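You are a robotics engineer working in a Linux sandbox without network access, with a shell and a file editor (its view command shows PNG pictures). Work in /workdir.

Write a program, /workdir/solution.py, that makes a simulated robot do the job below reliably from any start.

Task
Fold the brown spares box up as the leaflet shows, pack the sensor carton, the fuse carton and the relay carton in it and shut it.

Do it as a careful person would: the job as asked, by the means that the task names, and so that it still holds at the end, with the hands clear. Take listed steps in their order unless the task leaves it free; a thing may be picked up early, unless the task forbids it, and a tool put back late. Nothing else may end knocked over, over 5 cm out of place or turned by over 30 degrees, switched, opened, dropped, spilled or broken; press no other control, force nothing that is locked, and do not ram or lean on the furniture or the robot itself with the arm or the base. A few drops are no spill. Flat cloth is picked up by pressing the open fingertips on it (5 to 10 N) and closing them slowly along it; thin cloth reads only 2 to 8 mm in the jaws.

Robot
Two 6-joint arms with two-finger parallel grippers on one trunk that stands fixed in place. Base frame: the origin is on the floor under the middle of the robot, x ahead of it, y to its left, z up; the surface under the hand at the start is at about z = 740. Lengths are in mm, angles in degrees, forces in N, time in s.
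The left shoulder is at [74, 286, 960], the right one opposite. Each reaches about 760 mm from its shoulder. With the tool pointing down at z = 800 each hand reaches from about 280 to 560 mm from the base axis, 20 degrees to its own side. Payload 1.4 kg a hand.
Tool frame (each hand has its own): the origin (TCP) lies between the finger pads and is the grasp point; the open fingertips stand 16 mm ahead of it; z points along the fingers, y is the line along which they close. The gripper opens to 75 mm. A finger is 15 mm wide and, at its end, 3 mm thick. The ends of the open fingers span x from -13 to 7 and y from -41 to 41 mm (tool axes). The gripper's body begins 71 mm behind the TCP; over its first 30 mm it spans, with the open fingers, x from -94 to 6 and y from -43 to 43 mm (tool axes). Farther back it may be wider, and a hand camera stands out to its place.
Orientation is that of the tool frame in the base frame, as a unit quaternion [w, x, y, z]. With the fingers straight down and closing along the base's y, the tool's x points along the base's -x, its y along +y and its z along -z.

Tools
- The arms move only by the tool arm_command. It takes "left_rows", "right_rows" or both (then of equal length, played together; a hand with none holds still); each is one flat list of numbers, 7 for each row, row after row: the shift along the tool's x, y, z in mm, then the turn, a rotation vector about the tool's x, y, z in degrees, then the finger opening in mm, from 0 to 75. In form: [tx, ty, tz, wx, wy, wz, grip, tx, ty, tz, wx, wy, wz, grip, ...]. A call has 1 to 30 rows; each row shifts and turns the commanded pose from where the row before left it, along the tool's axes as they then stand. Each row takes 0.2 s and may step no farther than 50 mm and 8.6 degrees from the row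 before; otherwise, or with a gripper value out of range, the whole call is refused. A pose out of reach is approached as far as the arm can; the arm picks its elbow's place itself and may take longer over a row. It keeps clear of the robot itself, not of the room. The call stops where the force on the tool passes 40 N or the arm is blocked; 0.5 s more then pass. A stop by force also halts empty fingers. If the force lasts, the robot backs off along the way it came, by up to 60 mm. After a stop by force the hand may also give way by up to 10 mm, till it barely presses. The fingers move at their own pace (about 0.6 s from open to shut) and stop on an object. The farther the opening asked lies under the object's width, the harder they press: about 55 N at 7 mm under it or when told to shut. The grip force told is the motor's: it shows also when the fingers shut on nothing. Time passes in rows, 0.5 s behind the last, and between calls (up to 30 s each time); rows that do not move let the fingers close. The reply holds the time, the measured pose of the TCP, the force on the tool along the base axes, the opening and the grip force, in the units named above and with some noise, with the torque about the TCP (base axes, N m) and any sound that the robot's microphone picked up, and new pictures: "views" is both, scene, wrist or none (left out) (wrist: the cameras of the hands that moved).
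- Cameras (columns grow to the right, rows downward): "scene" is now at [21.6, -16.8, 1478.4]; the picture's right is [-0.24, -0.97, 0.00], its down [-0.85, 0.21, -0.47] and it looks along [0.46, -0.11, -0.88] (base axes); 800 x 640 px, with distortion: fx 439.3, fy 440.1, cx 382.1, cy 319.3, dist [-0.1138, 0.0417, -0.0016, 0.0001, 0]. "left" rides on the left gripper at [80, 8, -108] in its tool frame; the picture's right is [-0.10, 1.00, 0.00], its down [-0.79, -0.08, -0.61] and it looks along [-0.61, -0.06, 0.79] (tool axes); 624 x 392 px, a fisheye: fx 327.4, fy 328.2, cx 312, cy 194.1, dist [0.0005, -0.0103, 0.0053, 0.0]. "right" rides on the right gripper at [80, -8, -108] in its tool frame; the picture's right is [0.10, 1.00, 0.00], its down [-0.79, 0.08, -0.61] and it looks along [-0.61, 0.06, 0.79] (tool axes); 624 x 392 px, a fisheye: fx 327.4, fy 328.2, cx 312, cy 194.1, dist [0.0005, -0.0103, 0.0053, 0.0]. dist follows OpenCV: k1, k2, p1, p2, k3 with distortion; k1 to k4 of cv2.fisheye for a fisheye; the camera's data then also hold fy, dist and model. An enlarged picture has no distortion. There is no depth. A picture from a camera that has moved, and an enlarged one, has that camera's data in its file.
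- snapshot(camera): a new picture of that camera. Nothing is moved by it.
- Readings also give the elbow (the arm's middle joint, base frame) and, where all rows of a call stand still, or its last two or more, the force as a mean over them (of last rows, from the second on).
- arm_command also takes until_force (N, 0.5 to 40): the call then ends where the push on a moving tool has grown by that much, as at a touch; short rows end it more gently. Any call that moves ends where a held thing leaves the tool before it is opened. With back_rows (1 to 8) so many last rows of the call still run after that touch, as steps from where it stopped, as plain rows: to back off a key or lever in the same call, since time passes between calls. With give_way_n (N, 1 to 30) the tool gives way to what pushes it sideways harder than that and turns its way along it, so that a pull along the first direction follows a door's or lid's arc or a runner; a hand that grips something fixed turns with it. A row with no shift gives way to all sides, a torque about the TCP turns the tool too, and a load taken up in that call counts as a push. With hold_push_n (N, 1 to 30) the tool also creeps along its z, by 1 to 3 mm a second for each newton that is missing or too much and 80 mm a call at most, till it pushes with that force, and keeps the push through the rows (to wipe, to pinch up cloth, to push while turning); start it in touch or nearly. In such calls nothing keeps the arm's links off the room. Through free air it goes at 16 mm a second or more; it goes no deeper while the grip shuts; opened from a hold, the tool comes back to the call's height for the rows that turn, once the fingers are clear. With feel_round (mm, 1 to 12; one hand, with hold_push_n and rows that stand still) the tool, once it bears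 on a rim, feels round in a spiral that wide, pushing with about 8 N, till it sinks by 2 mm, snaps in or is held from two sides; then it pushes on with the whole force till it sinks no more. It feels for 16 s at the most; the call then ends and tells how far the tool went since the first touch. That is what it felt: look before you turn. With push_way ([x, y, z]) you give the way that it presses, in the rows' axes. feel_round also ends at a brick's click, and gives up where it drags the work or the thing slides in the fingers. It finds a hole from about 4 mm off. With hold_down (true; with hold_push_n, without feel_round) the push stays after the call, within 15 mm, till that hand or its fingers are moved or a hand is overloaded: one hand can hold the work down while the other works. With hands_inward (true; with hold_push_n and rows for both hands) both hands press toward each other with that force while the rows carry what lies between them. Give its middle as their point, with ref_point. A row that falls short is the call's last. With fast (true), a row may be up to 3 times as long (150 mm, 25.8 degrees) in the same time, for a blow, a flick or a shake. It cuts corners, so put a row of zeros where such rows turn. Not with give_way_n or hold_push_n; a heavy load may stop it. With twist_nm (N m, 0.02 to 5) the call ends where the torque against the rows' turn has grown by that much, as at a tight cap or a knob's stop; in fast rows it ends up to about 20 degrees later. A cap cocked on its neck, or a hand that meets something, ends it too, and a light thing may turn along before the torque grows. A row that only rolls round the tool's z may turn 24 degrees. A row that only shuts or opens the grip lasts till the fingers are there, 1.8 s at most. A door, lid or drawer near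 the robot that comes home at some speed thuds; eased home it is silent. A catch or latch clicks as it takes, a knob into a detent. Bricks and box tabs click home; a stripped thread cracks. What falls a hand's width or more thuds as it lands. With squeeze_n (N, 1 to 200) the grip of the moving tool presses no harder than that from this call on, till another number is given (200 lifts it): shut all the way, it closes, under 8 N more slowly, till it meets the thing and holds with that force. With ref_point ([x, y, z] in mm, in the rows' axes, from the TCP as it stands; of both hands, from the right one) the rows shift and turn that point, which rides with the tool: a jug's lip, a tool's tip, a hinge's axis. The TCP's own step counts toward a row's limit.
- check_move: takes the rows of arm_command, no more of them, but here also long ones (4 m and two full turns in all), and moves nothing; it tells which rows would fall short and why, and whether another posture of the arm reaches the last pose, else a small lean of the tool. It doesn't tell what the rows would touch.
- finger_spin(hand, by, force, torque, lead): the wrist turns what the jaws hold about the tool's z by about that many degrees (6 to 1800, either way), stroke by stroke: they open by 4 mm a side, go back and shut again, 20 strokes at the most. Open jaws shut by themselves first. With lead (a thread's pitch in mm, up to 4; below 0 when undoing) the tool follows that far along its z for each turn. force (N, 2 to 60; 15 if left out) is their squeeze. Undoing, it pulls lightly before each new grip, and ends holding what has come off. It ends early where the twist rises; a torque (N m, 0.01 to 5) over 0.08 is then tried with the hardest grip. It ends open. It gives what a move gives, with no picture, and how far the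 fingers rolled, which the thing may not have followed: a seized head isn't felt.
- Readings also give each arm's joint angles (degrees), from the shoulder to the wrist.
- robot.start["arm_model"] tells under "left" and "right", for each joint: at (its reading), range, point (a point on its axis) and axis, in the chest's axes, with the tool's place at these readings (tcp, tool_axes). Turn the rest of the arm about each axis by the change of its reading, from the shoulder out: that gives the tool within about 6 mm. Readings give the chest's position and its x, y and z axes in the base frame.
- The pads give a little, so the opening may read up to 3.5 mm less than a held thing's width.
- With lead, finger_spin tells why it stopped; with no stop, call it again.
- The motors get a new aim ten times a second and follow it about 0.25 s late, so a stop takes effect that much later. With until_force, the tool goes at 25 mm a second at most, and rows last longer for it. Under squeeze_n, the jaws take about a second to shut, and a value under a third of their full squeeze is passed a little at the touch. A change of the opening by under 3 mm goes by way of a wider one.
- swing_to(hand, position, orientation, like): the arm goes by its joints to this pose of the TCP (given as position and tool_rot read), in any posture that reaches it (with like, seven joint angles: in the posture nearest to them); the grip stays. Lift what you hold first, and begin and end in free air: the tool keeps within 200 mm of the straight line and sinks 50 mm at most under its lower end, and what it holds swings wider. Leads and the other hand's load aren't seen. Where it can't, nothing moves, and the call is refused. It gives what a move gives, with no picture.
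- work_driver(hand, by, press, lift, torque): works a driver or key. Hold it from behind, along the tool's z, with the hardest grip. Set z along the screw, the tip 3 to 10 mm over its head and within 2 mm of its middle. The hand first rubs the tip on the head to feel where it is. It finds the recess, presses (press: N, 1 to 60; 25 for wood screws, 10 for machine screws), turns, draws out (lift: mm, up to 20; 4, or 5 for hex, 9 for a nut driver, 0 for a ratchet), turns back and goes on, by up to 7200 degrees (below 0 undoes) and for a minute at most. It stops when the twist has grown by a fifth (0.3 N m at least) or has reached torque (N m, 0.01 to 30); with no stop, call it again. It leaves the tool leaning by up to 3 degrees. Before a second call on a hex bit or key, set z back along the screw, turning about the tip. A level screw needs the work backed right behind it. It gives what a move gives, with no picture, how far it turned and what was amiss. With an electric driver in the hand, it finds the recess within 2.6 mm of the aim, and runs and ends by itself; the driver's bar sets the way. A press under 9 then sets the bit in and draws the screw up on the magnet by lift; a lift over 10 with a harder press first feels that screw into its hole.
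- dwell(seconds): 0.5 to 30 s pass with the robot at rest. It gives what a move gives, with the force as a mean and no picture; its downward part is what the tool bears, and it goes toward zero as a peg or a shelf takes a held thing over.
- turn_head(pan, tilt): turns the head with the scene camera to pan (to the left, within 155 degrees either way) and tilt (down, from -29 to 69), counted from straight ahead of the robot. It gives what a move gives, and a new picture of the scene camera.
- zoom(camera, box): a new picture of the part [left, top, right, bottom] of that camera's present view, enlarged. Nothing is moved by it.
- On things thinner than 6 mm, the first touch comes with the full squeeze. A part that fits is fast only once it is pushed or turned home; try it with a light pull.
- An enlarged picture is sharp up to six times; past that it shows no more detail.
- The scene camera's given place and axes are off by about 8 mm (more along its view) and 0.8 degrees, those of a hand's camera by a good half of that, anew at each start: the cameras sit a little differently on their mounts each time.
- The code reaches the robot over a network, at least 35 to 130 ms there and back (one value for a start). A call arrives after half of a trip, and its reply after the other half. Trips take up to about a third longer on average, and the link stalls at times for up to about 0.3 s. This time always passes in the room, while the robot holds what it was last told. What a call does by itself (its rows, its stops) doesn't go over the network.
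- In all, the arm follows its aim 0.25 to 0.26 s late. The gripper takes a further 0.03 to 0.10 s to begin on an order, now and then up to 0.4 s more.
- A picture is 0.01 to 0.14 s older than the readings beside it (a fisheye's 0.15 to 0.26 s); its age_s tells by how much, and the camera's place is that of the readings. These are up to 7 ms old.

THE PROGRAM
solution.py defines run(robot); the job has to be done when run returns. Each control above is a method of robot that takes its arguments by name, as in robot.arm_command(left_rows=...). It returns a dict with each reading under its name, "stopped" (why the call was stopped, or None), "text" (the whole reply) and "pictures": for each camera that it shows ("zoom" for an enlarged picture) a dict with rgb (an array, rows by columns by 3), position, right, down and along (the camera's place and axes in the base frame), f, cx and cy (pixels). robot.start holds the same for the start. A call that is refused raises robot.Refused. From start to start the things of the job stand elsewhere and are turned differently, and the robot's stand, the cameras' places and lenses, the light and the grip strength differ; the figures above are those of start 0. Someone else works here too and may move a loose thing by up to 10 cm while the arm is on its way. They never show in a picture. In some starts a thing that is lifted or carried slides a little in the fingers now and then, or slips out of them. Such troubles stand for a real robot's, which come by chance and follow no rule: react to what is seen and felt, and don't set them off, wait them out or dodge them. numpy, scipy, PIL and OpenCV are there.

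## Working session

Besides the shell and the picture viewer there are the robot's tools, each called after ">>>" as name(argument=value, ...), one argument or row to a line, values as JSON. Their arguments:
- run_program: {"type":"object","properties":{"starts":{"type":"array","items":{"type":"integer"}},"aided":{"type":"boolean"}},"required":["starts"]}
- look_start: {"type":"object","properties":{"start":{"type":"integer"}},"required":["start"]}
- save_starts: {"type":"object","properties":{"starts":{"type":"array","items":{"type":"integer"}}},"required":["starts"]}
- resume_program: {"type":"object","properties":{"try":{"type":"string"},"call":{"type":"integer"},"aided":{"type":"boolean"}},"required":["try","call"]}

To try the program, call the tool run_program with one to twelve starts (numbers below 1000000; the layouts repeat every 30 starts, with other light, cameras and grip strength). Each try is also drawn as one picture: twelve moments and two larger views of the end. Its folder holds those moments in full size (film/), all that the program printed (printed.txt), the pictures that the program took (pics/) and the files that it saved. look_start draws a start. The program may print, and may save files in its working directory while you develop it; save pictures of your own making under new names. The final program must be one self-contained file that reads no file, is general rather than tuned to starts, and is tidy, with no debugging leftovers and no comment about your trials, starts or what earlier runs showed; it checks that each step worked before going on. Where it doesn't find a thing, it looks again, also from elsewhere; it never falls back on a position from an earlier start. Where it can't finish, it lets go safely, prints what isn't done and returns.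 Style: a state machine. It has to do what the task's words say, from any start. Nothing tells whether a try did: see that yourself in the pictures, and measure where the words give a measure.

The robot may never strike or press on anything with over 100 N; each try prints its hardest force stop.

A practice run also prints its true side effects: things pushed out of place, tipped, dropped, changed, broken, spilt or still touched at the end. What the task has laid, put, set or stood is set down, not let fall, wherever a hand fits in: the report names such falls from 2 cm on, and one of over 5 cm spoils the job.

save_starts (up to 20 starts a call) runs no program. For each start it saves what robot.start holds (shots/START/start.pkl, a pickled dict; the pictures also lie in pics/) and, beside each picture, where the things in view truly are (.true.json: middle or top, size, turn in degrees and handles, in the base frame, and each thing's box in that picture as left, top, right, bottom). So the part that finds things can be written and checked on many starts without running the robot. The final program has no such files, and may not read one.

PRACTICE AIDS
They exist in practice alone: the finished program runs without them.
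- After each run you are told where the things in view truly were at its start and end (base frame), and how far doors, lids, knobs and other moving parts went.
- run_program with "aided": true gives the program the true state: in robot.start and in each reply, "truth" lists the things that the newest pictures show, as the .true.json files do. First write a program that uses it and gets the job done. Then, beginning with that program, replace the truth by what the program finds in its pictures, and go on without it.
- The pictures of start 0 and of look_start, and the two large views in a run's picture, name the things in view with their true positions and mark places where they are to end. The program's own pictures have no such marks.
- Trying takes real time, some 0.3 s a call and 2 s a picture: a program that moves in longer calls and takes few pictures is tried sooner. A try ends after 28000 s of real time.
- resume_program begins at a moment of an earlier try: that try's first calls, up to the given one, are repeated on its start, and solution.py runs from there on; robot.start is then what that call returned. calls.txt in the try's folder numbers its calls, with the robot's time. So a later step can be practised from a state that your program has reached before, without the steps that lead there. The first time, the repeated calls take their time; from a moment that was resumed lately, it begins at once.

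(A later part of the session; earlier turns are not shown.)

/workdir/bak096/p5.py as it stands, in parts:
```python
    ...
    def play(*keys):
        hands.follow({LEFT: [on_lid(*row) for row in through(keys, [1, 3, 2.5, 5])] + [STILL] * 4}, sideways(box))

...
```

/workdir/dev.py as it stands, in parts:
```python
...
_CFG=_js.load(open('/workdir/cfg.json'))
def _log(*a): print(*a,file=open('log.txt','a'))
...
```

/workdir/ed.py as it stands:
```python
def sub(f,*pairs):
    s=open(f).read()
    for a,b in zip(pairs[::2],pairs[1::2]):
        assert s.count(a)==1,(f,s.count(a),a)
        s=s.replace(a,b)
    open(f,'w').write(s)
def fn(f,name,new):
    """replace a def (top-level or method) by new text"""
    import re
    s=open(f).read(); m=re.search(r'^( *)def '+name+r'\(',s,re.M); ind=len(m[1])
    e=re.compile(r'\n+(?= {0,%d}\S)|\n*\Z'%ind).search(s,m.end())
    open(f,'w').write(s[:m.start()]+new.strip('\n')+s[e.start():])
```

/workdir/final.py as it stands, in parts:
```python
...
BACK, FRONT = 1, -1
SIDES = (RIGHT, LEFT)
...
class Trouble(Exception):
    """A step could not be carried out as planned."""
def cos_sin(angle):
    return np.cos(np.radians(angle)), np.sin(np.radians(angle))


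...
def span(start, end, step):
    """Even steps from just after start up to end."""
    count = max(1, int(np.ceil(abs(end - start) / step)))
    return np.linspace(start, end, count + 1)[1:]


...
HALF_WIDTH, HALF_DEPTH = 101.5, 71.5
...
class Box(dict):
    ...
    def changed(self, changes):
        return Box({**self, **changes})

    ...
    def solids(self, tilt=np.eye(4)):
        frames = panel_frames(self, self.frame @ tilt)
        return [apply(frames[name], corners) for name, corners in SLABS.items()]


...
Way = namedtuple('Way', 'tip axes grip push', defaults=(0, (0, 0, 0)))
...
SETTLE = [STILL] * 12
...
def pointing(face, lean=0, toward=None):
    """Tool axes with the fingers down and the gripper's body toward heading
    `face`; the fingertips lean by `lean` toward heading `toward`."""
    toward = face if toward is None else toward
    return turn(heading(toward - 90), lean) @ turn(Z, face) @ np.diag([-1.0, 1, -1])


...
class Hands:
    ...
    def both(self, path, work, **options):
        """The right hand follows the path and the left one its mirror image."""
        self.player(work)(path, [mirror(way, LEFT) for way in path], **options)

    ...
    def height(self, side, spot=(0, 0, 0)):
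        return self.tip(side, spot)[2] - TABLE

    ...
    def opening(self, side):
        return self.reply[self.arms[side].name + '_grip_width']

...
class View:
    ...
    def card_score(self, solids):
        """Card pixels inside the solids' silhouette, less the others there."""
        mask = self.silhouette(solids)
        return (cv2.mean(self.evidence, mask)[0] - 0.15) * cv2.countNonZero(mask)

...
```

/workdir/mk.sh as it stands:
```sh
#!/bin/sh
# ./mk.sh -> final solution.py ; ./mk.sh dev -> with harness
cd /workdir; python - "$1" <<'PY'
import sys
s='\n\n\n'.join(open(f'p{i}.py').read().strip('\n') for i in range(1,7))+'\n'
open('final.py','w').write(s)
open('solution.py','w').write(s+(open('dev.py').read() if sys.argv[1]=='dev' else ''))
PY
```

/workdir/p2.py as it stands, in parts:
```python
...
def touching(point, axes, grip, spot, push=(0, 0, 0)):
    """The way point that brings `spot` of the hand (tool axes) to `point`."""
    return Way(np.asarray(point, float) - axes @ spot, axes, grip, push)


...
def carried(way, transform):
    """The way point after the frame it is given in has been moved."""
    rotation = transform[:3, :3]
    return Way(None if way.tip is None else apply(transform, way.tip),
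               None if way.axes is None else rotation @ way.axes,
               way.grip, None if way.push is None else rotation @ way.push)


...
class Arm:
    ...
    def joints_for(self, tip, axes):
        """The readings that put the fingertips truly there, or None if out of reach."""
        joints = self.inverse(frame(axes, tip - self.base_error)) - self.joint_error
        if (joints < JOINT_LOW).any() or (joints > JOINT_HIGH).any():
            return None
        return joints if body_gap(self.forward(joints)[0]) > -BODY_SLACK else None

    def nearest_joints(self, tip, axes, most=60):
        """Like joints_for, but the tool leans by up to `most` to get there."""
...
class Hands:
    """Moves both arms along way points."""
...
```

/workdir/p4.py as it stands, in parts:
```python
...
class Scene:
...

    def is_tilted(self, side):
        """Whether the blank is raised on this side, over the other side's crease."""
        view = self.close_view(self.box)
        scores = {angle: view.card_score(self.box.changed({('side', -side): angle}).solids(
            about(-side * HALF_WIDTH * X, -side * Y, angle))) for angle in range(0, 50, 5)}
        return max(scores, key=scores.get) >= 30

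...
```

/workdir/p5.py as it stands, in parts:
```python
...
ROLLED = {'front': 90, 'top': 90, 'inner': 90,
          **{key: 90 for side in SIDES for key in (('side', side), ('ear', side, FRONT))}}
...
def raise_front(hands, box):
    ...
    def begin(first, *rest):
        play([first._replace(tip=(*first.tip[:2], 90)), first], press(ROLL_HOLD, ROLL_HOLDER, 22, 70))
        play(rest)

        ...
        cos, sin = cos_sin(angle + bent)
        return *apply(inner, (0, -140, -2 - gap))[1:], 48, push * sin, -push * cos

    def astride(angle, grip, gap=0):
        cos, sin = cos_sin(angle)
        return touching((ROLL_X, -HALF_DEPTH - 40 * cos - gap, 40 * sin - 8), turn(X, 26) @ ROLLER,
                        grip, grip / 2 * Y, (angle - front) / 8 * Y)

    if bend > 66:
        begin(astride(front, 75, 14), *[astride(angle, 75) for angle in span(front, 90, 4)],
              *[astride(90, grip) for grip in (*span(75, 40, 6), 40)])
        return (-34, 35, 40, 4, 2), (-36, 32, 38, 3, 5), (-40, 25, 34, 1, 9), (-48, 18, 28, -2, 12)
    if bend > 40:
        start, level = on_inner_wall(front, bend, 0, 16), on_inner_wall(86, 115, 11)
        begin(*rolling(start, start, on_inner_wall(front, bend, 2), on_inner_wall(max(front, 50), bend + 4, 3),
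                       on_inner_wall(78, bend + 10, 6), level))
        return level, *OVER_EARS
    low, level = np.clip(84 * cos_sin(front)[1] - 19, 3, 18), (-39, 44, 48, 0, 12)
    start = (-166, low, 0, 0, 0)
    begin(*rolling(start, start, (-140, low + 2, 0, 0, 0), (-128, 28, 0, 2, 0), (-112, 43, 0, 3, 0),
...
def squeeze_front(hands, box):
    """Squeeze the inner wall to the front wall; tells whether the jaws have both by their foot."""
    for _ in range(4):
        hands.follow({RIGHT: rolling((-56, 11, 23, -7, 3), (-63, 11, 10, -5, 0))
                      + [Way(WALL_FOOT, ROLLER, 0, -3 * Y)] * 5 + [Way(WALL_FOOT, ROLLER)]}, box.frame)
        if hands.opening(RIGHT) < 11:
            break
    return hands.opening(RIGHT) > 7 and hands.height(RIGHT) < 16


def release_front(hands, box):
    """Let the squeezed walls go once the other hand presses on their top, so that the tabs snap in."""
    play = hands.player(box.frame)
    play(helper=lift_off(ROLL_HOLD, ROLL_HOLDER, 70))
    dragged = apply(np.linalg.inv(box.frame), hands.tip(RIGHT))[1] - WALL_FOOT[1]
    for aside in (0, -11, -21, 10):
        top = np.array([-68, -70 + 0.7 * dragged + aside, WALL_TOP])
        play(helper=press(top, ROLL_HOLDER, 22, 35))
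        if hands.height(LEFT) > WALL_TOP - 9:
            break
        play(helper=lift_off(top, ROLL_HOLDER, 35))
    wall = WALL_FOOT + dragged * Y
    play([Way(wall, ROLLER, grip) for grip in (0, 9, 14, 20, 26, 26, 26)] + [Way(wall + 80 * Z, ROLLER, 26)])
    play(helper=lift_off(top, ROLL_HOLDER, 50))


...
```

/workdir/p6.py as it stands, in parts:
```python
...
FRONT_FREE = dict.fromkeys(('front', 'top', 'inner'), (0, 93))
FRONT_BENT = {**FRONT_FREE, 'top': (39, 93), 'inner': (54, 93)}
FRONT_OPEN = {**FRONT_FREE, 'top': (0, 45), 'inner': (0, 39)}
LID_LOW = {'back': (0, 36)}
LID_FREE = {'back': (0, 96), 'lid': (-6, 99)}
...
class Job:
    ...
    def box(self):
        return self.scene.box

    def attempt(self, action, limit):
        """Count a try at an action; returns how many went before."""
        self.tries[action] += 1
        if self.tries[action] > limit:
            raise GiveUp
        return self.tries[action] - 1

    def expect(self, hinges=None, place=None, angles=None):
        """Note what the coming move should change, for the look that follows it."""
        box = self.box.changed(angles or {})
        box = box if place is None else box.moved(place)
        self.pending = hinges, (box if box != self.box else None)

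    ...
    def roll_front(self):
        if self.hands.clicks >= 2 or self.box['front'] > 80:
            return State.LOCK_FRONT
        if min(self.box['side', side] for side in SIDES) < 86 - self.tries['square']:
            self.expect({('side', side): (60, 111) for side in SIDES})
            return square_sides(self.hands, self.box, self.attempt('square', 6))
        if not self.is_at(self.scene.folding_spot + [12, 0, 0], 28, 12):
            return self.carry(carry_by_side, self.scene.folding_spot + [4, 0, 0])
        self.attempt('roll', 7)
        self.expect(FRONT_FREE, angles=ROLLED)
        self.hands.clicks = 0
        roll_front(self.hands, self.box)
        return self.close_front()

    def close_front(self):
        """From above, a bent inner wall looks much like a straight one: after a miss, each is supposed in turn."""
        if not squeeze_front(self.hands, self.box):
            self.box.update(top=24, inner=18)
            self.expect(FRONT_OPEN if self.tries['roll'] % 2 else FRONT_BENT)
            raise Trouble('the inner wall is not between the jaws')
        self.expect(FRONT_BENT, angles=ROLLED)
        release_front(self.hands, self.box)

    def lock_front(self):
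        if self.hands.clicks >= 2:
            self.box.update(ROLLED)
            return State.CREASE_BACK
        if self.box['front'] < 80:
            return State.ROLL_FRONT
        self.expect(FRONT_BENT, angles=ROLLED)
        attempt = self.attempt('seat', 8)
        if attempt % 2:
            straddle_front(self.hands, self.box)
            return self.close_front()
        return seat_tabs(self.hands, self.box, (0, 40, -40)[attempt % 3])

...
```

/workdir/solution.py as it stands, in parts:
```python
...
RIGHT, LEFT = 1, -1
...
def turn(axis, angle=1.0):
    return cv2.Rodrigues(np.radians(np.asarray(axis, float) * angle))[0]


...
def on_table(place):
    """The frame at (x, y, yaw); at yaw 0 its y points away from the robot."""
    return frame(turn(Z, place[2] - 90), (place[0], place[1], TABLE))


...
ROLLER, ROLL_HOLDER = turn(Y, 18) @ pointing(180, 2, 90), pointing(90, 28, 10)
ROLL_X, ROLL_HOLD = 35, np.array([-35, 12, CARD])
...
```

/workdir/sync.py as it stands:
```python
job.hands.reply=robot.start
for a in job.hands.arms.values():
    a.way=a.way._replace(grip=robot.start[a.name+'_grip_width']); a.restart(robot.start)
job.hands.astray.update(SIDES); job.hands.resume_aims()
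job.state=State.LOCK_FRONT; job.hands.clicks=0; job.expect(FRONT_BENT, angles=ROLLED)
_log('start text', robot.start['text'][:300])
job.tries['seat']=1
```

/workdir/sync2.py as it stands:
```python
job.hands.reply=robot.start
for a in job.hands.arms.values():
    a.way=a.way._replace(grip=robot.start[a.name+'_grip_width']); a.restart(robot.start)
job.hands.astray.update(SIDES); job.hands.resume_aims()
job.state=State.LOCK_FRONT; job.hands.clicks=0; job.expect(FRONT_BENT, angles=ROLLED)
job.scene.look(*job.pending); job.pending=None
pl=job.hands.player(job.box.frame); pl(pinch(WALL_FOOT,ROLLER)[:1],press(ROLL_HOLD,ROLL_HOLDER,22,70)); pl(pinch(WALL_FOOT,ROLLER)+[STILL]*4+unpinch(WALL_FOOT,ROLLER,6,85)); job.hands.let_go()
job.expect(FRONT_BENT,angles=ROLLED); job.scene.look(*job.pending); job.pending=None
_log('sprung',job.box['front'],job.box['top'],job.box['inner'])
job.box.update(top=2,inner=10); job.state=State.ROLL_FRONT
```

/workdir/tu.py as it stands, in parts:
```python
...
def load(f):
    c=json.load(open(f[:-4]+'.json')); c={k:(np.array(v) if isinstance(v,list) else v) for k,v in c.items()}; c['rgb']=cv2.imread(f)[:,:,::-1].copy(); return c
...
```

```bash
cd /workdir && ./mk.sh >/dev/null; grep -n "==" runs/128_start215/log.txt | sed -n '10,30p' | cut -c1-150; ls shots | head -3; cat > /tmp/ik.py <<'EOF'
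import pickle,numpy as np
from solution import *
n,start,d=pickle.load(open('runs/128_start215/ck_109.pkl','rb'))
class R: pass
r=R(); r.start=start
h=Hands(r); a=h.arms[RIGHT]
for bx,by in((400,0),(420,0),(440,0),(410,-80)):
  F=on_table((bx,by,0))
  for tilt in (26,34,40,46):
    o=[]
    for y,z,g in((-122,8,75),(-71.5,32,75),(-71.5,32,46)):
        w=carried(touching((ROLL_X,y,z),turn(X,tilt)@ROLLER,g,g/2*Y),F)
        j=a.joints_for(w.tip,w.axes); k=a.nearest_joints(w.tip,w.axes,4)
        o.append('ok' if j is not None else 'near' if k is not None else '--')
    print(bx,by,tilt,o)
EOF
PYTHONPATH=. python /tmp/ik.py; sed -n '/def joints_for/,/def true_pose/p' p2.py | head -70; sed -n '/def follow/,/def player/p' p2.py
```

```text
91:== RAISE_SIDES ('side', -1) 0 t207 ck71
101:== FOLD_EARS ('ears', 1) 0 t237 ck81
113:== FOLD_EARS ('ears', -1) 0 t276 ck89
125:== CREASE_FRONT crease front 0 t316 ck101
134:== ROLL_FRONT square 0 t341 ck108
139:== ROLL_FRONT roll 0 t352 ck109
0
1
10
    def joints_for(self, tip, axes):
        """The readings that put the fingertips truly there, or None if out of reach."""
        joints = self.inverse(frame(axes, tip - self.base_error)) - self.joint_error
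        if (joints < JOINT_LOW).any() or (joints > JOINT_HIGH).any():
            return None
        return joints if body_gap(self.forward(joints)[0]) > -BODY_SLACK else None

    def nearest_joints(self, tip, axes, most=60):
        """Like joints_for, but the tool leans by up to `most` to get there."""
        across = np.cross(tip - self.shoulder, Z)
        across /= np.linalg.norm(across)
        for lean in sorted(range(-most, most + 1), key=abs):
            joints = self.joints_for(tip, turn(across, lean) @ axes)
            if joints is not None:
                return joints
        return None

    def resolve(self, way):
        """Fill in what a way point leaves as it is."""
        return Way(*(old if new is None else new for old, new in zip(self.way, way)))

    def aim_for(self, way):
        """The pose to command so that the soft joints reach `way` and exert its push."""
        joints = self.nearest_joints(way.tip, way.axes)
        if joints is None:
            raise Trouble(f'the {self.name} hand cannot reach {np.round(way.tip)}')
        self.drift = np.clip(self.drift + (joints - self.joints) / 0.12, -1, 1)
        self.way, self.joints = way, joints
        lever = self.forward(joints)[1][:3]
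        lead = lever.T @ way.push / 1000 / JOINT_STIFFNESS
        excess = max(1, np.linalg.norm(lever @ lead) / MAX_TOOL_LEAD,
                     np.degrees(np.abs(lead).max()) / MAX_JOINT_LEAD)
        joints = joints + np.degrees(lead) / excess + JOINT_FRICTION * self.drift - JOINT_DROOP
        pose = self.forward(np.clip(joints, JOINT_LOW - 2, JOINT_HIGH + 2))[0]
        return frame(origin=max(0, -body_gap(pose)) * X) @ pose

    def step_to(self, pose):
        """The shift of the TCP (base axes) and the turn (tool axes) from the last aim."""
        shift = apply(pose, -TIP * Z) - apply(self.aim, -TIP * Z)
        return shift, turn_vector(self.aim[:3, :3].T @ pose[:3, :3])

    def rows_needed(self, pose):
        shift, rotation = self.step_to(pose)
        return 1 + int(max(np.linalg.norm(shift) / 49.5, np.linalg.norm(rotation) / 8.5))

    def rows_to(self, pose, count):
        shift, rotation = self.step_to(pose)
        axes, self.aim = self.aim[:3, :3], pose
        return [Row([*(axes @ turn(rotation, row / count)).T @ shift / count,
                     *rotation / count, np.clip(self.way.grip, 0, 75)], self.way) for row in range(count)]


class Hands:
    """Moves both arms along way points."""

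    ROW_SHIFT, ROW_TURN, ROW_PUSH, ROWS_PER_CALL = 25.0, 6.0, 8.0, 30

    def __init__(self, robot):
        self.robot, self.reply = robot, robot.start
        self.arms = {side: Arm(side, robot.start) for side in SIDES}
        self.clicks = 0
        self.laden = None
        self.fell_short = False
        self.astray = set()

    def plan(self, paths):
        rows = {side: [] for side in paths}
        for index in range(max(map(len, paths.values()))):
            legs, count = {}, 1
            for side, path in paths.items():
    def follow(self, paths, work=np.eye(4), jolts=1, easings=8, **options):
        """Play each hand's way points, given in the frame `work`, side by side. Where a jolt stops
        a pressing hand, or card that eases in the jaws is taken for a loss, the rest is tried again."""
        paths = {side: [carried(way, work) for way in path] for side, path in paths.items() if path}
        paths = {**{side: [STILL] for side, arm in self.arms.items() if arm.way.push.any()}, **paths}
        before = {side: dict(vars(self.arms[side])) for side in paths}
        try:
            rows = self.plan(paths)
        except Trouble:
            for side in paths:
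                vars(self.arms[side]).update(before[side])
            raise
        total = max(map(len, rows.values()))
        for first in range(0, total, self.ROWS_PER_CALL):
            last = first + self.ROWS_PER_CALL
            stop = self.send({side: rows[side][first:last] for side in rows}, options if last >= total else {})
            if not stop:
                continue
            where = re.search(r'row (\d+)', stop)
            if where:
                rest = {side: [row.way for row in rows[side][first + int(where[1]) - 1:]] for side in rows}
                pressing = any(np.linalg.norm(path[0].push) > 8 for path in rest.values() if path)
                if 'the force' in stop and pressing and jolts:
                    return self.follow(rest, jolts=jolts - 1, easings=easings, **options)
                if 'held thing left' in stop and not self.laden and easings:
                    return self.follow(rest, jolts=jolts, easings=easings - 1, **options)
            raise Trouble(stop)
        if self.fell_short:
            raise Trouble('a hand fell short of its way')
        return None

    def send(self, rows, options):
        """Play these rows; returns why they were stopped, if they were."""
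        lists = {self.arms[side].name + '_rows': np.ravel([row.numbers for row in rows[side]]).tolist()
                 for side in rows}
        try:
            self.reply = self.robot.arm_command(**lists, **options)
        except self.robot.Refused as refusal:
            stop = str(refusal)
        else:
            self.clicks += (self.reply.get('heard') or '').count('click')
            for side in rows:
                if f'{self.arms[side].name} hand out of reach' in self.reply['text']:
                    self.fell_short = True
                    self.astray.add(side)
            stop = self.reply['stopped']
        if stop:
            self.astray.update(SIDES)
            for arm in self.arms.values():
                arm.restart(self.reply)
        return stop

    def player(self, work, side=RIGHT):Traceback (most recent call last):
  File "/tmp/ik.py", line 2, in <module>
    from solution import *
  File "/workdir/solution.py", line 13, in <module>
    import cv2
ModuleNotFoundError: No module named 'cv2'
```

```bash
cd /workdir && echo "PP=$PYTHONPATH"; PYTHONPATH=.:$PYTHONPATH python /tmp/ik.py; sed -n '136,150p' runs/128_start215/log.txt | cut -c1-220; sed -n '107,112p' runs/128_start215/calls.txt
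```

```text
400 0 26 ['ok', 'ok', 'ok']
400 0 34 ['ok', 'ok', 'ok']
400 0 40 ['ok', 'ok', 'ok']
400 0 46 ['ok', 'ok', 'ok']
420 0 26 ['ok', 'ok', 'ok']
420 0 34 ['ok', 'ok', 'ok']
420 0 40 ['ok', 'ok', 'ok']
420 0 46 ['ok', 'ok', 'ok']
440 0 26 ['ok', 'ok', 'ok']
440 0 34 ['ok', 'ok', 'ok']
440 0 40 ['ok', 'ok', 'ok']
440 0 46 ['ok', 'ok', 'ok']
410 -80 26 ['ok', 'ok', 'ok']
410 -80 34 ['ok', 'ok', 'ok']
410 -80 40 ['ok', 'ok', 'ok']
410 -80 46 ['ok', 'ok', 'ok']
  .110 arm_ t352 r[197 -17 110] e[-1 2 0] F[ 0 0 -3] g0/42 l[-196 -19 109] e[ 0 2 -1] F[ 0 0 -2] g0/44 
  .111 zoom t352  
 look True 0.96 [405.   3.  -0.] [ 5. -2. -0.] RS=89/90 LS=92/92
== ROLL_FRONT roll 0 t352 ck109
  .112 arm_ t358 r[ 35 -162 18] e[0 4 0] F[0 0 3] g0/42 l[-36 9 0] e[-1 -3 -3] F[-4 1 22] g0/45 
  .113 arm_ t365 r[ 36 -79 66] e[ 1 -6 1] F[ 4 -7 0] g0/42 l[-36 9 0] e[-1 -3 -3] F[-3 0 22] g0/44 RFE=89 RS=89 IW=6 WT=7 FW=80
  .114 arm_ t369 r[ 37 -63 33] e[ 2 0 -10] F[-1 0 7] g48/0 l[-35 11 0] e[ 0 -1 -3] F[-3 1 22] g0/45 LFE=94 RFE=95 IW=11 WT=93 FW=91 box[402   4   1] tilt0
  .115 arm_ t373 r[ 37 -62 3] e[ 2 5 -11] F[0 1 7] g27/4 l[-35 10 0] e[ 0 -2 -3] F[-3 -1 15] g0/45 RFE=92 RS=91 IW=54 WT=98 box[400   4   0] tilt0
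  .116 arm_ t375 r[ 37 -66 2] e[ 2 2 -8] F[-1 4 6] g22/5 l[-34 10 0] e[ 1 -2 -3] F[-2 -2 15] g0/45 LFE=89 RFE=89 IW=78 WT=85 FW=88 box[400   3   0] tilt0
  .117 arm_ t377 r[ 37 -71 5] e[ 2 -3 -6] F[-3 3 -2] g9/58 l[-32 7 0] e[ 3 -5 -3] F[-2 -1 15] g0/44 IW=108 WT=72 box[395   2  -2] tilt0
  .118 arm_ t379 l[-32 17 75] e[3 5 2] F[-1 1 -1] g0/45 box[394   2  -1] tilt1
  .119 arm_ t382 l[-70 -76 38] e[-2 -2 -3] F[-5 1 23] g0/45 IW=106 WT=74
  .120 arm_ t385 r[ 33 -70 91] e[-2 3 0] F[ 1 -1 -2] g26/0 l[-69 -75 37] e[-1 -2 -4] F[-4 0 22] g0/44 !heard: click, click IW=92 WT=87 box[394   1  -1] tilt1
  .121 arm_ t387 l[-62 -64 97] e[6 9 6] F[-1 0 -1] g0/44 box[394   1  -1] tilt0
  .122 arm_ t391 r[199 -20 110] e[ 1 -1 0] F[-1 -5 0] g26/0 l[-196 -20 111] e[0 1 1] F[ 1 -6 1] g0/44 
107 341.1 s arm_command
108 341.2 s zoom
109 350.6 s arm_command
110 352.0 s arm_command
111 352.1 s zoom
112 358.4 s arm_command
```

```bash
cd /workdir && cat > /tmp/e.py <<'EOF'
from ed import *
sub('p6.py', """FRONT_BENT = {**FRONT_FREE, 'top': (39, 93), 'inner': (54, 93)}
FRONT_OPEN = {**FRONT_FREE, 'top': (0, 45), 'inner': (0, 39)}
""", "")
sub('p6.py', """        self.attempt('roll', 7)
""", """        if self.attempt('roll', 6):
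            self.scene.measure_front()
""")
s=open('p6.py').read()
a=s.index("        return self.close_front()\n\n    def close_front"); b=s.index("    def lock_front")
s=s[:a]+"        return close_front(self.hands, self.box)\n\n"+s[b:]
s=s.replace("self.expect(FRONT_BENT, angles=ROLLED)","self.expect(FRONT_FREE, angles=ROLLED)").replace("return self.close_front()","return close_front(self.hands, self.box)")
open('p6.py','w').write(s)
sub('p5.py', '''"""Squeeze the inner wall to the front wall; tells whether the jaws have both by their foot."""''', '''"""Squeeze the inner wall to the front wall, by their foot."""''')
sub('p5.py', """    return hands.opening(RIGHT) > 7 and hands.height(RIGHT) < 16
""", """    if hands.opening(RIGHT) < 7 or hands.height(RIGHT) > 16:
        raise Trouble('the inner wall is not between the jaws')
""")
sub('p5.py', '''def release_front(hands, box):
    """Let the squeezed walls go once the other hand presses on their top, so that the tabs snap in."""
''', '''def close_front(hands, box):
    """Squeeze the walls, and let them go once the other hand presses on their top, so that the tabs snap in."""
    squeeze_front(hands, box)
''')
sub('p5.py', """    def astride(angle, grip, gap=0):
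        cos, sin = cos_sin(angle)
        return touching((ROLL_X, -HALF_DEPTH - 40 * cos - gap, 40 * sin - 8), turn(X, 26) @ ROLLER,
""", """    def astride(angle, grip, gap=0, tilt=26):
        cos, sin = cos_sin(angle)
        return touching((ROLL_X, -HALF_DEPTH - 40 * cos - gap, max(3, 40 * sin - 8)), turn(X, tilt) @ ROLLER,
""")
sub('p5.py', """    if bend > 66:
        begin(astride(front, 75, 14), *[astride(angle, 75) for angle in span(front, 90, 4)],
              *[astride(90, grip) for grip in (*span(75, 40, 6), 40)])
""", """    if bend > 56:
        steep = np.interp(bend, (60, 120), (44, 26))
        begin(astride(front, 75, 14), *[astride(angle, 75) for angle in span(front, 90, 4)],
              *[astride(90, grip, 0, steep) for grip in span(75, 46, 6)], astride(90, 40), astride(90, 40))
""")
sub('p4.py', """    def is_tilted(self, side):
""", '''    def measure_front(self):
        """From above, a bent inner wall looks much like a straight one; the hands' cameras tell them apart."""
        self.hands.both([Way((190, -10, 80), pointing(180, 10), 75), *SETTLE], self.box.frame, views='wrist')
        views = [self.view, *map(self.hand_view, SIDES)]
        self.box = max((self.box.changed({'front': front, 'top': 0.55 * bend, 'inner': 0.45 * bend})
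                        for front in range(0, 80, 4) for bend in range(0, 150, 8)),
                       key=lambda box: sum(view.card_score(box.solids()) for view in views))

    def is_tilted(self, side):
''')
EOF
python /tmp/e.py && ./mk.sh dev && cat > sync3.py <<'EOF'
def _mk(job,spy,cuts):
    follow=job.hands.follow; st={'k':0,'roll':0}
    def _follow(paths,*a,**k):
        r=job.tries['roll']
        if r!=st['roll']: st.update(roll=r,k=0)
        if 0<r<=len(cuts) and any(f.name=='roll_front' and 'Job' not in str(f) and f.line and ('raise_front' in f.line or 'play(' in f.line) for f in _tb.extract_stack()) and 'jolts' not in k:
            st['k']+=1
            if st['k']==cuts[r-1][0]:
                p=list(paths[RIGHT]); follow({**paths,RIGHT:p[:int(len(p)*cuts[r-1][1])]},*a,**k); raise Trouble('cut')
        return follow(paths,*a,**k)
    job.hands.follow=_follow
    mf=job.scene.measure_front
    def _mf():
        import time; t=time.process_time(); before=dict(job.box); mf(); b=job.box
        _pk.dump((before,[({**v.lens},v.camera) for v in [job.scene.view,*map(job.scene.hand_view,SIDES)]],dict(spy.ang),spy.place),open(f'mf_{spy.n}.pkl','wb'))
        _log(' FRONT',b['front'],round(b['top']+b['inner']),'true',spy.ang['FW'],spy.ang['WT'],spy.ang['IW'],'cpu',round(time.process_time()-t,1))
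    job.scene.measure_front=_mf
_mk(job,spy,_CFG['cuts'])
EOF
cat > cut.sh <<'EOF'
echo '{"stop":["CREASE_BACK"],"tmax":640,"resume":"/workdir/runs/128_start215/ck_109.pkl","watch":{},"ck":0,"cuts":'$1',"patch":"exec(open(\"/workdir/sync3.py\").read())"}' > cfg.json
EOF
sh cut.sh '[[3,1.0]]'
```

```text
(no output)
```

>>> resume_program(
  try="128_start215",
  call=109,
  aided=true,
)

```text
start 215: the program ran to its end; ended at 416 s after 20 calls; force stops 0; side effects: none; picture: runs/140_start215/film.png
truly, at the start (base frame, mm): brown spares box middle [416.0, -90.0, 741.0], turned -98.0 degrees; sensor carton middle [332.0, 180.0, 752.0], turned -178.0 degrees; brown spares box inside top [417.0, -90.0, 743.0], turned -98.0 degrees; fuse carton middle [456.0, -465.0, 750.0], turned -34.0 degrees; relay carton middle [484.0, -305.0, 753.0], turned 138.0 degrees; brown spares box left front ear middle [341.0, 42.0, 741.0], turned to 0.0 degrees (shut 90.0, open 0.0); brown spares box right front ear middle [309.0, -197.0, 741.0], turned to 0.0 degrees (shut 90.0, open 0.0); brown spares box right side middle [399.0, -209.0, 741.0], turned to 0.0 degrees (shut 90.0, open 0.0); brown spares box inner wall middle [282.0, -72.0, 741.0], turned to 0.0 degrees (shut 90.0, open 0.0); brown spares box wall top middle [304.0, -75.0, 741.0], turned to -0.0 degrees (shut 90.0, open 0.0); brown spares box front wall middle [326.0, -78.0, 741.0], turned to -0.0 degrees (shut 90.0, open 0.0); brown spares box left side middle [432.0, 30.0, 741.0], turned to 0.0 degrees (shut 90.0, open 0.0); brown spares box right back ear middle [489.0, -221.0, 741.0], turned to 0.0 degrees (shut 90.0, open 0.0); brown spares box right lid wing middle [578.0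, -224.0, 741.0], turned to 0.0 degrees (shut 90.0, open 0.0); brown spares box left back ear middle [521.0, 17.0, 741.0], turned to 0.0 degrees (shut 90.0, open 0.0); brown spares box back wall middle [506.0, -102.0, 741.0], turned to -0.0 degrees (shut 90.0, open 0.0)
truly, at the end (base frame, mm): brown spares box middle [397.0, -1.0, 742.0], turned -89.0 degrees; sensor carton middle [352.0, 331.0, 752.0], turned -90.0 degrees; brown spares box inside top [399.0, -1.0, 743.0], turned -89.0 degrees; fuse carton middle [456.0, -465.0, 750.0], turned -34.0 degrees; relay carton middle [354.0, -347.0, 753.0], turned 91.0 degrees; brown spares box right side middle [399.0, -101.0, 761.0], turned to 91.9 degrees (shut 90.0, open 0.0); brown spares box left side middle [395.0, 100.0, 761.0], turned to 91.9 degrees (shut 90.0, open 0.0); brown spares box right front ear middle [330.0, -79.0, 760.0], turned to 89.5 degrees (shut 90.0, open 0.0); brown spares box right back ear middle [468.0, -78.0, 760.0], turned to 86.7 degrees (shut 90.0, open 0.0); brown spares box left front ear middle [327.0, 75.0, 760.0], turned to 89.5 degrees (shut 90.0, open 0.0); brown spares box left back ear middle [465.0, 80.0, 760.0], turned to 87.1 degrees (shut 90.0, open 0.0); brown spares box wall top middle [329.0, -2.0, 780.0], turned to 86.2 degrees (shut 90.0, open 0.0); brown spares box inner wall middle [332.0, -2.0, 761.0], turned to 92.7 degrees (shut 90.0, open 0.0); brown spares box front wall middle [325.0, -2.0, 761.0], turned to 89.2 degrees (shut 90.0, open 0.0); brown spares box right lid wing middle [578.0, -108.0, 742.0], turned to 1.2 degrees (shut 90.0, open 0.0); brown spares box left lid wing middle [574.0, 114.0, 742.0], turned to 1.2 degrees (shut 90.0, open 0.0)
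truly, parts that move: brown spares box left front ear turns from 90 (shut) to 0 (open) degrees: 0 at the start, -74.5 to 161.4 on the way, 89.5 at the end; brown spares box right front ear turns from 90 (shut) to 0 (open) degrees: 0 at the start, -75.9 to 153.7 on the way, 89.5 at the end; brown spares box right side turns from 90 (shut) to 0 (open) degrees: 0 at the start, -0.1 to 159.7 on the way, 91.9 at the end; brown spares box inner wall turns from 90 (shut) to 0 (open) degrees: 0 at the start, 0 to 108.1 on the way, 92.7 at the end; brown spares box wall top turns from 90 (shut) to 0 (open) degrees: -0 at the start, -0 to 97.2 on the way, 86.2 at the end; brown spares box front wall turns from 90 (shut) to 0 (open) degrees: -0 at the start, -0.1 to 90.8 on the way, 89.2 at the end; brown spares box left side turns from 90 (shut) to 0 (open) degrees: 0 at the start, -0.1 to 159.3 on the way, 91.9 at the end; brown spares box right back ear turns from 90 (shut) to 0 (open) degrees: 0 at the start, -75.9 to 156.7 on the way, 86.7 at the end
Trouble while raising the front wall and rolling it over the ears: cut
Not done: creasing the back wall; folding the lid's wings; folding the lid's flap; raising the back wall and the lid; packing the cartons; shutting the lid
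CREASE_BACK t416 {'clear': 2, 'crease by edge': 2, 'roll': 2}
```

```bash
cd /workdir && cut -c1-200 runs/140_start215/log.txt | head -70
```

```text
  .110 arm_ t352 r[198 -17 110] e[0 2 0] F[ 0 0 -3] g0/42 l[-196 -20 109] e[ 0 1 -1] F[ 0 0 -3] g0/45 RS=90 LS=92 RFE=84 LFE=88 RBE=87 LBE=87 FW=26 s[352, 331, 752, 0, 0] f[456, -465, 750, 56, 0] r[35
  .111 zoom t352  
 look True 0.96 [405.   3.  -0.] [ 5. -2. -0.] RS=89/90 LS=92/92
== ROLL_FRONT roll 0 t352 ck109
  .112 arm_ t359 r[ 35 -161 18] e[0 5 0] F[-1 1 2] g0/42 l[-36 9 0] e[-1 -3 -3] F[-3 1 22] g0/44 
  .113 arm_ t365 r[ 36 -79 66] e[ 1 -6 1] F[ 3 -6 0] g0/42 l[-36 9 0] e[-1 -3 -3] F[-3 1 21] g0/45 RFE=88 FW=80 WT=8 IW=6
  .114 arm_ t370 r[ 37 -63 33] e[ 2 0 -10] F[-1 1 8] g49/1 l[-35 11 0] e[ 0 -1 -3] F[-4 1 22] g0/44 RFE=94 LFE=93 FW=91 WT=93 IW=11 box[402   4   1] tilt0
!! TROUBLE <run_path>.Trouble: cut
  .115 arm_ t372 r[ 44 -66 110] e[-3 -1 0] F[-1 -1 -3] g68/0 l[-50 14 112] e[3 5 2] F[ 0 -1 -1] g20/0 RFE=87 LFE=88 FW=50 WT=49 IW=1 box[403   3   2] tilt0
== ROLL_FRONT ('trouble', <State.ROLL_FRONT: 'raising the front wall and rolling it over the ears'>) 0 t372 ck109
  .116 arm_ t376 r[199 -20 111] e[ 1 -1 1] F[-1 -5 0] g68/0 l[-196 -21 109] e[ 0 0 -1] F[ 0 6 -1] g20/0 
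  .117 zoom t376  
 look True 0.98 [408.   0.   1.] [ 5. -3. -1.] FW=51/50 WT=33/49 IW=22/1
== ROLL_FRONT roll 1 t376 ck115
  .118 arm_ t383 r[190 -10 80] e[0 0 0] F[ 0 5 -1] g73/0 l[-191 -9 79] e[-1 1 -1] F[ 1 5 -1] g75/0 
 FRONT 52 48 true 50.5 48.7 1.1 cpu 1.3
  .119 arm_ t390 r[ 36 -137 64] e[ 1 -2 0] F[-1 2 2] g48/0 l[-36 9 0] e[-1 -3 -3] F[-3 2 21] g0/45 
  .120 arm_ t396 r[ 35 -74 37] e[ 0 -6 2] F[ 3 -4 14] g48/0 l[-36 9 0] e[-1 -3 -3] F[-3 1 21] g0/44 RFE=90 FW=75 WT=96 IW=12
  .121 arm_ t399 r[ 35 -65 1] e[ 0 2 -13] F[ 1 -1 6] g27/2 l[-35 9 0] e[ 0 -3 -3] F[-2 0 15] g0/45 FW=88 IW=59 box[402   2   1] tilt0
  .122 arm_ t400 r[ 35 -66 2] e[ 0 2 -9] F[-1 4 2] g24/12 l[-35 9 0] e[ 0 -3 -3] F[-3 -1 15] g0/44 box[401   2   1] tilt0
  .123 arm_ t403 r[ 37 -71 5] e[ 2 -3 -6] F[-4 5 -4] g9/58 l[-33 7 1] e[ 2 -5 -2] F[-1 -1 15] g0/44 WT=72 IW=108 box[399   0   0] tilt0
  .124 arm_ t404 l[-30 14 76] e[5 2 3] F[-1 0 -2] g0/44 box[398   0   1] tilt1
  .125 arm_ t407 l[-71 -75 38] e[-3 -2 -3] F[-5 -1 23] g0/44 WT=74 box[397   0   1] tilt1
  .126 arm_ t410 r[ 32 -71 93] e[-3 1 2] F[ 1 -1 -3] g26/0 l[-71 -74 37] e[-3 -1 -4] F[-4 0 22] g0/44 !heard: click, click WT=86 IW=93 box[397  -1   1] tilt0
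  .127 arm_ t412 l[-62 -65 98] e[6 8 7] F[-1 0 -1] g0/45 
  .128 arm_ t416 r[194 -25 115] e[ 1 -1 0] F[ 0 -5 0] g26/0 l[-203 -16 116] e[-1 -1 2] F[ 0 -5 -1] g0/45 
  .129 zoom t416  
 look True 0.98 [403.  -3.   1.] [ 6. -2. -0.] FW=87/89 WT=0/86 IW=0/93
```

```bash
cd /workdir && sh cut.sh '[[2,1.0],[4,0.55]]'
```

```text
(no output)
```

>>> resume_program(
  try="128_start215",
  call=109,
  aided=true,
)

```text
start 215: the program ran to its end; ended at 465 s after 34 calls; force stops 0; side effects: none; picture: runs/141_start215/film.png
truly, at the start (base frame, mm): brown spares box middle [416.0, -90.0, 741.0], turned -98.0 degrees; sensor carton middle [332.0, 180.0, 752.0], turned -178.0 degrees; brown spares box inside top [417.0, -90.0, 743.0], turned -98.0 degrees; fuse carton middle [456.0, -465.0, 750.0], turned -34.0 degrees; relay carton middle [484.0, -305.0, 753.0], turned 138.0 degrees; brown spares box left front ear middle [341.0, 42.0, 741.0], turned to 0.0 degrees (shut 90.0, open 0.0); brown spares box right front ear middle [309.0, -197.0, 741.0], turned to 0.0 degrees (shut 90.0, open 0.0); brown spares box right side middle [399.0, -209.0, 741.0], turned to 0.0 degrees (shut 90.0, open 0.0); brown spares box inner wall middle [282.0, -72.0, 741.0], turned to 0.0 degrees (shut 90.0, open 0.0); brown spares box wall top middle [304.0, -75.0, 741.0], turned to -0.0 degrees (shut 90.0, open 0.0); brown spares box front wall middle [326.0, -78.0, 741.0], turned to -0.0 degrees (shut 90.0, open 0.0); brown spares box left side middle [432.0, 30.0, 741.0], turned to 0.0 degrees (shut 90.0, open 0.0); brown spares box right back ear middle [489.0, -221.0, 741.0], turned to 0.0 degrees (shut 90.0, open 0.0); brown spares box right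 lid wing middle [578.0, -224.0, 741.0], turned to 0.0 degrees (shut 90.0, open 0.0); brown spares box left back ear middle [521.0, 17.0, 741.0], turned to 0.0 degrees (shut 90.0, open 0.0); brown spares box back wall middle [506.0, -102.0, 741.0], turned to -0.0 degrees (shut 90.0, open 0.0)
truly, at the end (base frame, mm): brown spares box middle [399.0, 1.0, 742.0], turned -91.0 degrees; sensor carton middle [352.0, 331.0, 752.0], turned -90.0 degrees; brown spares box inside top [401.0, 1.0, 743.0], turned -91.0 degrees; fuse carton middle [456.0, -465.0, 750.0], turned -34.0 degrees; relay carton middle [354.0, -347.0, 753.0], turned 91.0 degrees; brown spares box right side middle [397.0, -100.0, 761.0], turned to 90.9 degrees (shut 90.0, open 0.0); brown spares box left side middle [400.0, 102.0, 761.0], turned to 90.9 degrees (shut 90.0, open 0.0); brown spares box right front ear middle [329.0, -76.0, 760.0], turned to 89.5 degrees (shut 90.0, open 0.0); brown spares box left front ear middle [332.0, 80.0, 760.0], turned to 89.5 degrees (shut 90.0, open 0.0); brown spares box right back ear middle [467.0, -79.0, 760.0], turned to 86.6 degrees (shut 90.0, open 0.0); brown spares box left back ear middle [470.0, 80.0, 760.0], turned to 87.0 degrees (shut 90.0, open 0.0); brown spares box wall top middle [330.0, 2.0, 780.0], turned to 86.4 degrees (shut 90.0, open 0.0); brown spares box inner wall middle [334.0, 2.0, 761.0], turned to 92.5 degrees (shut 90.0, open 0.0); brown spares box front wall middle [327.0, 2.0, 761.0], turned to 89.2 degrees (shut 90.0, open 0.0); brown spares box right lid wing middle [576.0, -113.0, 742.0], turned to 1.2 degrees (shut 90.0, open 0.0); brown spares box left lid wing middle [579.0, 110.0, 742.0], turned to 1.2 degrees (shut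 90.0, open 0.0)
truly, parts that move: brown spares box left front ear turns from 90 (shut) to 0 (open) degrees: 0 at the start, 0 to 96.2 on the way, 89.5 at the end; brown spares box right front ear turns from 90 (shut) to 0 (open) degrees: 0 at the start, 0 to 96.1 on the way, 89.5 at the end; brown spares box right side turns from 90 (shut) to 0 (open) degrees: 0 at the start, 0 to 90.9 on the way, 90.9 at the end; brown spares box inner wall turns from 90 (shut) to 0 (open) degrees: 0 at the start, 0 to 108.7 on the way, 92.5 at the end; brown spares box wall top turns from 90 (shut) to 0 (open) degrees: -0 at the start, -0.8 to 98.1 on the way, 86.4 at the end; brown spares box front wall turns from 90 (shut) to 0 (open) degrees: -0 at the start, -0 to 90.9 on the way, 89.2 at the end; brown spares box left side turns from 90 (shut) to 0 (open) degrees: 0 at the start, 0 to 92.4 on the way, 90.9 at the end; brown spares box right back ear turns from 90 (shut) to 0 (open) degrees: 0 at the start, 0 to 86.9 on the way, 86.6 at the end
Trouble while raising the front wall and rolling it over the ears: cut
Trouble while raising the front wall and rolling it over the ears: cut
Not done: creasing the back wall; folding the lid's wings; folding the lid's flap; raising the back wall and the lid; packing the cartons; shutting the lid
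CREASE_BACK t465 {'clear': 2, 'crease by edge': 2, 'roll': 3, '(trouble, <State.ROLL_FRONT: raising the front wall and rolling it over the ears>)': 2}
```

```bash
cd /workdir && sed 's/ l\[[^g]*g[0-9/]*//' runs/141_start215/log.txt | cut -c1-170 | sed -n '4,70p'; echo '{"stop":["CREASE_BACK"],"tmax":700,"resume":"/workdir/runs/128_start215/ck_109.pkl","watch":{},"ck":0,"cuts":[],"patch":"exec(open(\"/workdir/sync2.py\").read());exec(open(\"/workdir/sync3.py\").read())"}' > cfg.json; sed -i 's/FRONT_BENT/FRONT_FREE/g' sync2.py sync.py
```

```text
== ROLL_FRONT roll 0 t352 ck109
  .112 arm_ t358 r[ 35 -162 19] e[0 4 1] F[-1 1 3] g0/42 
  .113 arm_ t365 r[ 36 -78 66] e[ 1 -5 1] F[ 4 -6 0] g0/42 RFE=89 FW=80 WT=7 IW=6
!! TROUBLE <run_path>.Trouble: cut
  .114 arm_ t368 r[ 48 -83 107] e[ 0 -8 -3] F[ 0 -2 -3] g20/0 RFE=87 FW=60 WT=4 IW=3 BW=3 box[422  -1   3] tilt11
== ROLL_FRONT ('trouble', <State.ROLL_FRONT: 'raising the front wall and rolling it over the ears'>) 0 t368 ck109
  .115 arm_ t372 r[198 -20 111] e[ 0 -1 1] F[ 1 -5 0] g20/0 RFE=84 FW=42 WT=1 IW=1 BW=0 box[ 456 -102   26] tilt0
  .116 zoom t372  
 look True 0.97 [ 461. -105.   26.] [ 5. -3. -0.] FW=42/42 WT=1/1 IW=0/1
== ROLL_FRONT ('carry', <State.ROLL_FRONT: 'raising the front wall and rolling it over the ears'>) 0 t372 ck114
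  .117 arm_ t375 r[ 120 -197 200] e[1 4 0] F[-1 0 -2] g0/44 
  .118 arm_ t380 LS=90 box[ 456 -103   26] tilt0
  .119 arm_ t383 box[401   6   2] tilt0
  .120 arm_ t385 r[ 47 -113 111] e[-2 -4 1] F[-2 -5 -1] g0/44 
  .121 zoom t385  
 look True 0.98 [407.   3.   1.] [ 6. -3. -1.] BW=-0/-0
== ROLL_FRONT roll 1 t385 ck119
  .122 arm_ t392 r[190 -10 78] e[ 0 0 -2] F[-1 5 -1] g75/0 
 FRONT 0 104 true 41.8 1.2 1.2 cpu 1.6
  .123 arm_ t399 r[ 40 -96 22] e[ 4 -4 1] F[0 0 5] g75/0 FW=0 WT=-1 box[407   6   1] tilt0
  .124 arm_ t406 r[ 29 -19 70] e[-6 35 29] F[ 3 -3 1] g40/0 FW=15 box[406   6   1] tilt0
  .125 arm_ t410 r[ 44 -69 3] e[ 9 -2 -11] F[0 7 8] g26/0 FW=0
  .126 arm_ t411 r[ 43 -70 3] e[ 8 -3 -9] F[1 5 9] g24/0 
!! TROUBLE <run_path>.Trouble: cut
  .127 arm_ t414 r[ 44 -67 110] e[-3 2 0] F[ 0 -1 -3] g45/0 FW=13 box[404   6   0] tilt0
== ROLL_FRONT ('trouble', <State.ROLL_FRONT: 'raising the front wall and rolling it over the ears'>) 1 t414 ck119
  .128 arm_ t418 r[194 -25 111] e[ 0 -1 1] F[ 1 -6 0] g45/0 
  .129 zoom t418  
 look True 0.96 [410.   4.  -0.] [ 6. -2. -0.] FW=0/13 WT=0/-0 IW=25/0
== ROLL_FRONT roll 2 t418 ck127
  .130 arm_ t425 r[190 -9 79] e[ 0 1 -1] F[-1 5 0] g75/0 
 FRONT 12 0 true 13.2 -0.2 0.5 cpu 1.4
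  .131 arm_ t433 r[ 43 -168 1] e[ 8 -2 -2] F[-1 0 6] g0/45 
  .132 arm_ t439 r[ 36 -85 68] e[ 1 -12 3] F[ 4 -6 2] g0/45 RS=88 RFE=88 FW=77 WT=6 IW=6
  .133 arm_ t440 r[ 36 -76 69] e[ 1 -3 4] F[ 4 -6 1] g0/44 FW=83 box[405   6   0] tilt0
  .134 arm_ t445 r[ 36 -65 34] e[ 1 -2 -9] F[0 0 8] g48/0 RFE=96 LFE=96 FW=91 WT=91 IW=11 box[407   5   1] tilt0
  .135 arm_ t448 r[ 37 -64 4] e[ 3 3 -11] F[1 1 8] g26/3 RS=91 RFE=92 LFE=92 WT=98 IW=54 box[403   4  -1] tilt0
  .136 arm_ t450 r[ 37 -66 3] e[ 2 1 -7] F[-1 5 5] g23/2 RFE=89 LFE=89 FW=88 WT=90 IW=70
  .137 arm_ t452 r[ 38 -72 5] e[ 3 -4 -6] F[-4 5 -2] g9/50 WT=72 IW=109 box[400   1  -2] tilt0
  .138 arm_ t454 box[400   2  -1] tilt1
  .139 arm_ t457 WT=74 IW=107 box[399   1  -1] tilt2
  .140 arm_ t460 r[ 31 -70 91] e[-4 3 0] F[ 1 0 -3] g27/0 !heard: click, click WT=86 IW=92 box[399   1  -1] tilt0
  .141 arm_ t462 
  .142 arm_ t465 r[199 -18 110] e[0 0 0] F[ 1 -6 -1] g27/0 
  .143 zoom t465  
 look True 0.98 [405.  -2.  -1.] [ 6. -3.  0.] FW=85/89 WT=0/86 IW=0/92
```

>>> resume_program(
  try="127_start215",
  call=130,
  aided=true,
)

```text
start 215: the program ran to its end; ended at 514 s after 36 calls; force stops 0; side effects: none; picture: runs/142_start215/film.png
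truly, at the start (base frame, mm): brown spares box middle [416.0, -90.0, 741.0], turned -98.0 degrees; sensor carton middle [332.0, 180.0, 752.0], turned -178.0 degrees; brown spares box inside top [417.0, -90.0, 743.0], turned -98.0 degrees; fuse carton middle [456.0, -465.0, 750.0], turned -34.0 degrees; relay carton middle [484.0, -305.0, 753.0], turned 138.0 degrees; brown spares box left front ear middle [341.0, 42.0, 741.0], turned to 0.0 degrees (shut 90.0, open 0.0); brown spares box right front ear middle [309.0, -197.0, 741.0], turned to 0.0 degrees (shut 90.0, open 0.0); brown spares box right side middle [399.0, -209.0, 741.0], turned to 0.0 degrees (shut 90.0, open 0.0); brown spares box inner wall middle [282.0, -72.0, 741.0], turned to 0.0 degrees (shut 90.0, open 0.0); brown spares box wall top middle [304.0, -75.0, 741.0], turned to -0.0 degrees (shut 90.0, open 0.0); brown spares box front wall middle [326.0, -78.0, 741.0], turned to -0.0 degrees (shut 90.0, open 0.0); brown spares box left side middle [432.0, 30.0, 741.0], turned to 0.0 degrees (shut 90.0, open 0.0); brown spares box right back ear middle [489.0, -221.0, 741.0], turned to 0.0 degrees (shut 90.0, open 0.0); brown spares box right lid wing middle [578.0, -224.0, 741.0], turned to 0.0 degrees (shut 90.0, open 0.0); brown spares box left back ear middle [521.0, 17.0, 741.0], turned to 0.0 degrees (shut 90.0, open 0.0); brown spares box back wall middle [506.0, -102.0, 741.0], turned to -0.0 degrees (shut 90.0, open 0.0)
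truly, at the end (base frame, mm): brown spares box middle [416.0, -15.0, 742.0], turned -94.0 degrees; sensor carton middle [351.0, 331.0, 752.0], turned -91.0 degrees; brown spares box inside top [418.0, -15.0, 743.0], turned -94.0 degrees; fuse carton middle [456.0, -465.0, 750.0], turned -34.0 degrees; relay carton middle [352.0, -349.0, 753.0], turned 91.0 degrees; brown spares box left side middle [424.0, 86.0, 761.0], turned to 90.8 degrees (shut 90.0, open 0.0); brown spares box right side middle [408.0, -117.0, 761.0], turned to 88.4 degrees (shut 90.0, open 0.0); brown spares box left front ear middle [354.0, 68.0, 760.0], turned to 89.5 degrees (shut 90.0, open 0.0); brown spares box right front ear middle [342.0, -88.0, 761.0], turned to 89.5 degrees (shut 90.0, open 0.0); brown spares box right back ear middle [480.0, -101.0, 761.0], turned to 85.7 degrees (shut 90.0, open 0.0); brown spares box left back ear middle [491.0, 58.0, 760.0], turned to 88.2 degrees (shut 90.0, open 0.0); brown spares box wall top middle [348.0, -10.0, 780.0], turned to 83.9 degrees (shut 90.0, open 0.0); brown spares box inner wall middle [352.0, -10.0, 762.0], turned to 95.0 degrees (shut 90.0, open 0.0); brown spares box front wall middle [345.0, -10.0, 761.0], turned to 89.2 degrees (shut 90.0, open 0.0); brown spares box right lid wing middle [586.0, -140.0, 742.0], turned to 1.1 degrees (shut 90.0, open 0.0); brown spares box back wall middle [507.0, -22.0, 742.0], turned to -0.2 degrees (shut 90.0, open 0.0)
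truly, parts that move: brown spares box left front ear turns from 90 (shut) to 0 (open) degrees: 0 at the start, 0 to 99.7 on the way, 89.5 at the end; brown spares box right front ear turns from 90 (shut) to 0 (open) degrees: 0 at the start, 0 to 97.2 on the way, 89.5 at the end; brown spares box right side turns from 90 (shut) to 0 (open) degrees: 0 at the start, 0 to 92.3 on the way, 88.4 at the end; brown spares box inner wall turns from 90 (shut) to 0 (open) degrees: 0 at the start, -3.1 to 108.6 on the way, 95 at the end; brown spares box wall top turns from 90 (shut) to 0 (open) degrees: -0 at the start, -0 to 91.3 on the way, 83.9 at the end; brown spares box front wall turns from 90 (shut) to 0 (open) degrees: -0 at the start, -0 to 91.1 on the way, 89.2 at the end; brown spares box left side turns from 90 (shut) to 0 (open) degrees: 0 at the start, 0 to 92.3 on the way, 90.8 at the end; brown spares box right back ear turns from 90 (shut) to 0 (open) degrees: 0 at the start, 0 to 85.8 on the way, 85.7 at the end
Not done: creasing the back wall; folding the lid's wings; folding the lid's flap; raising the back wall and the lid; packing the cartons; shutting the lid
CREASE_BACK t514 {'clear': 2, 'crease by edge': 2, 'roll': 2}
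```

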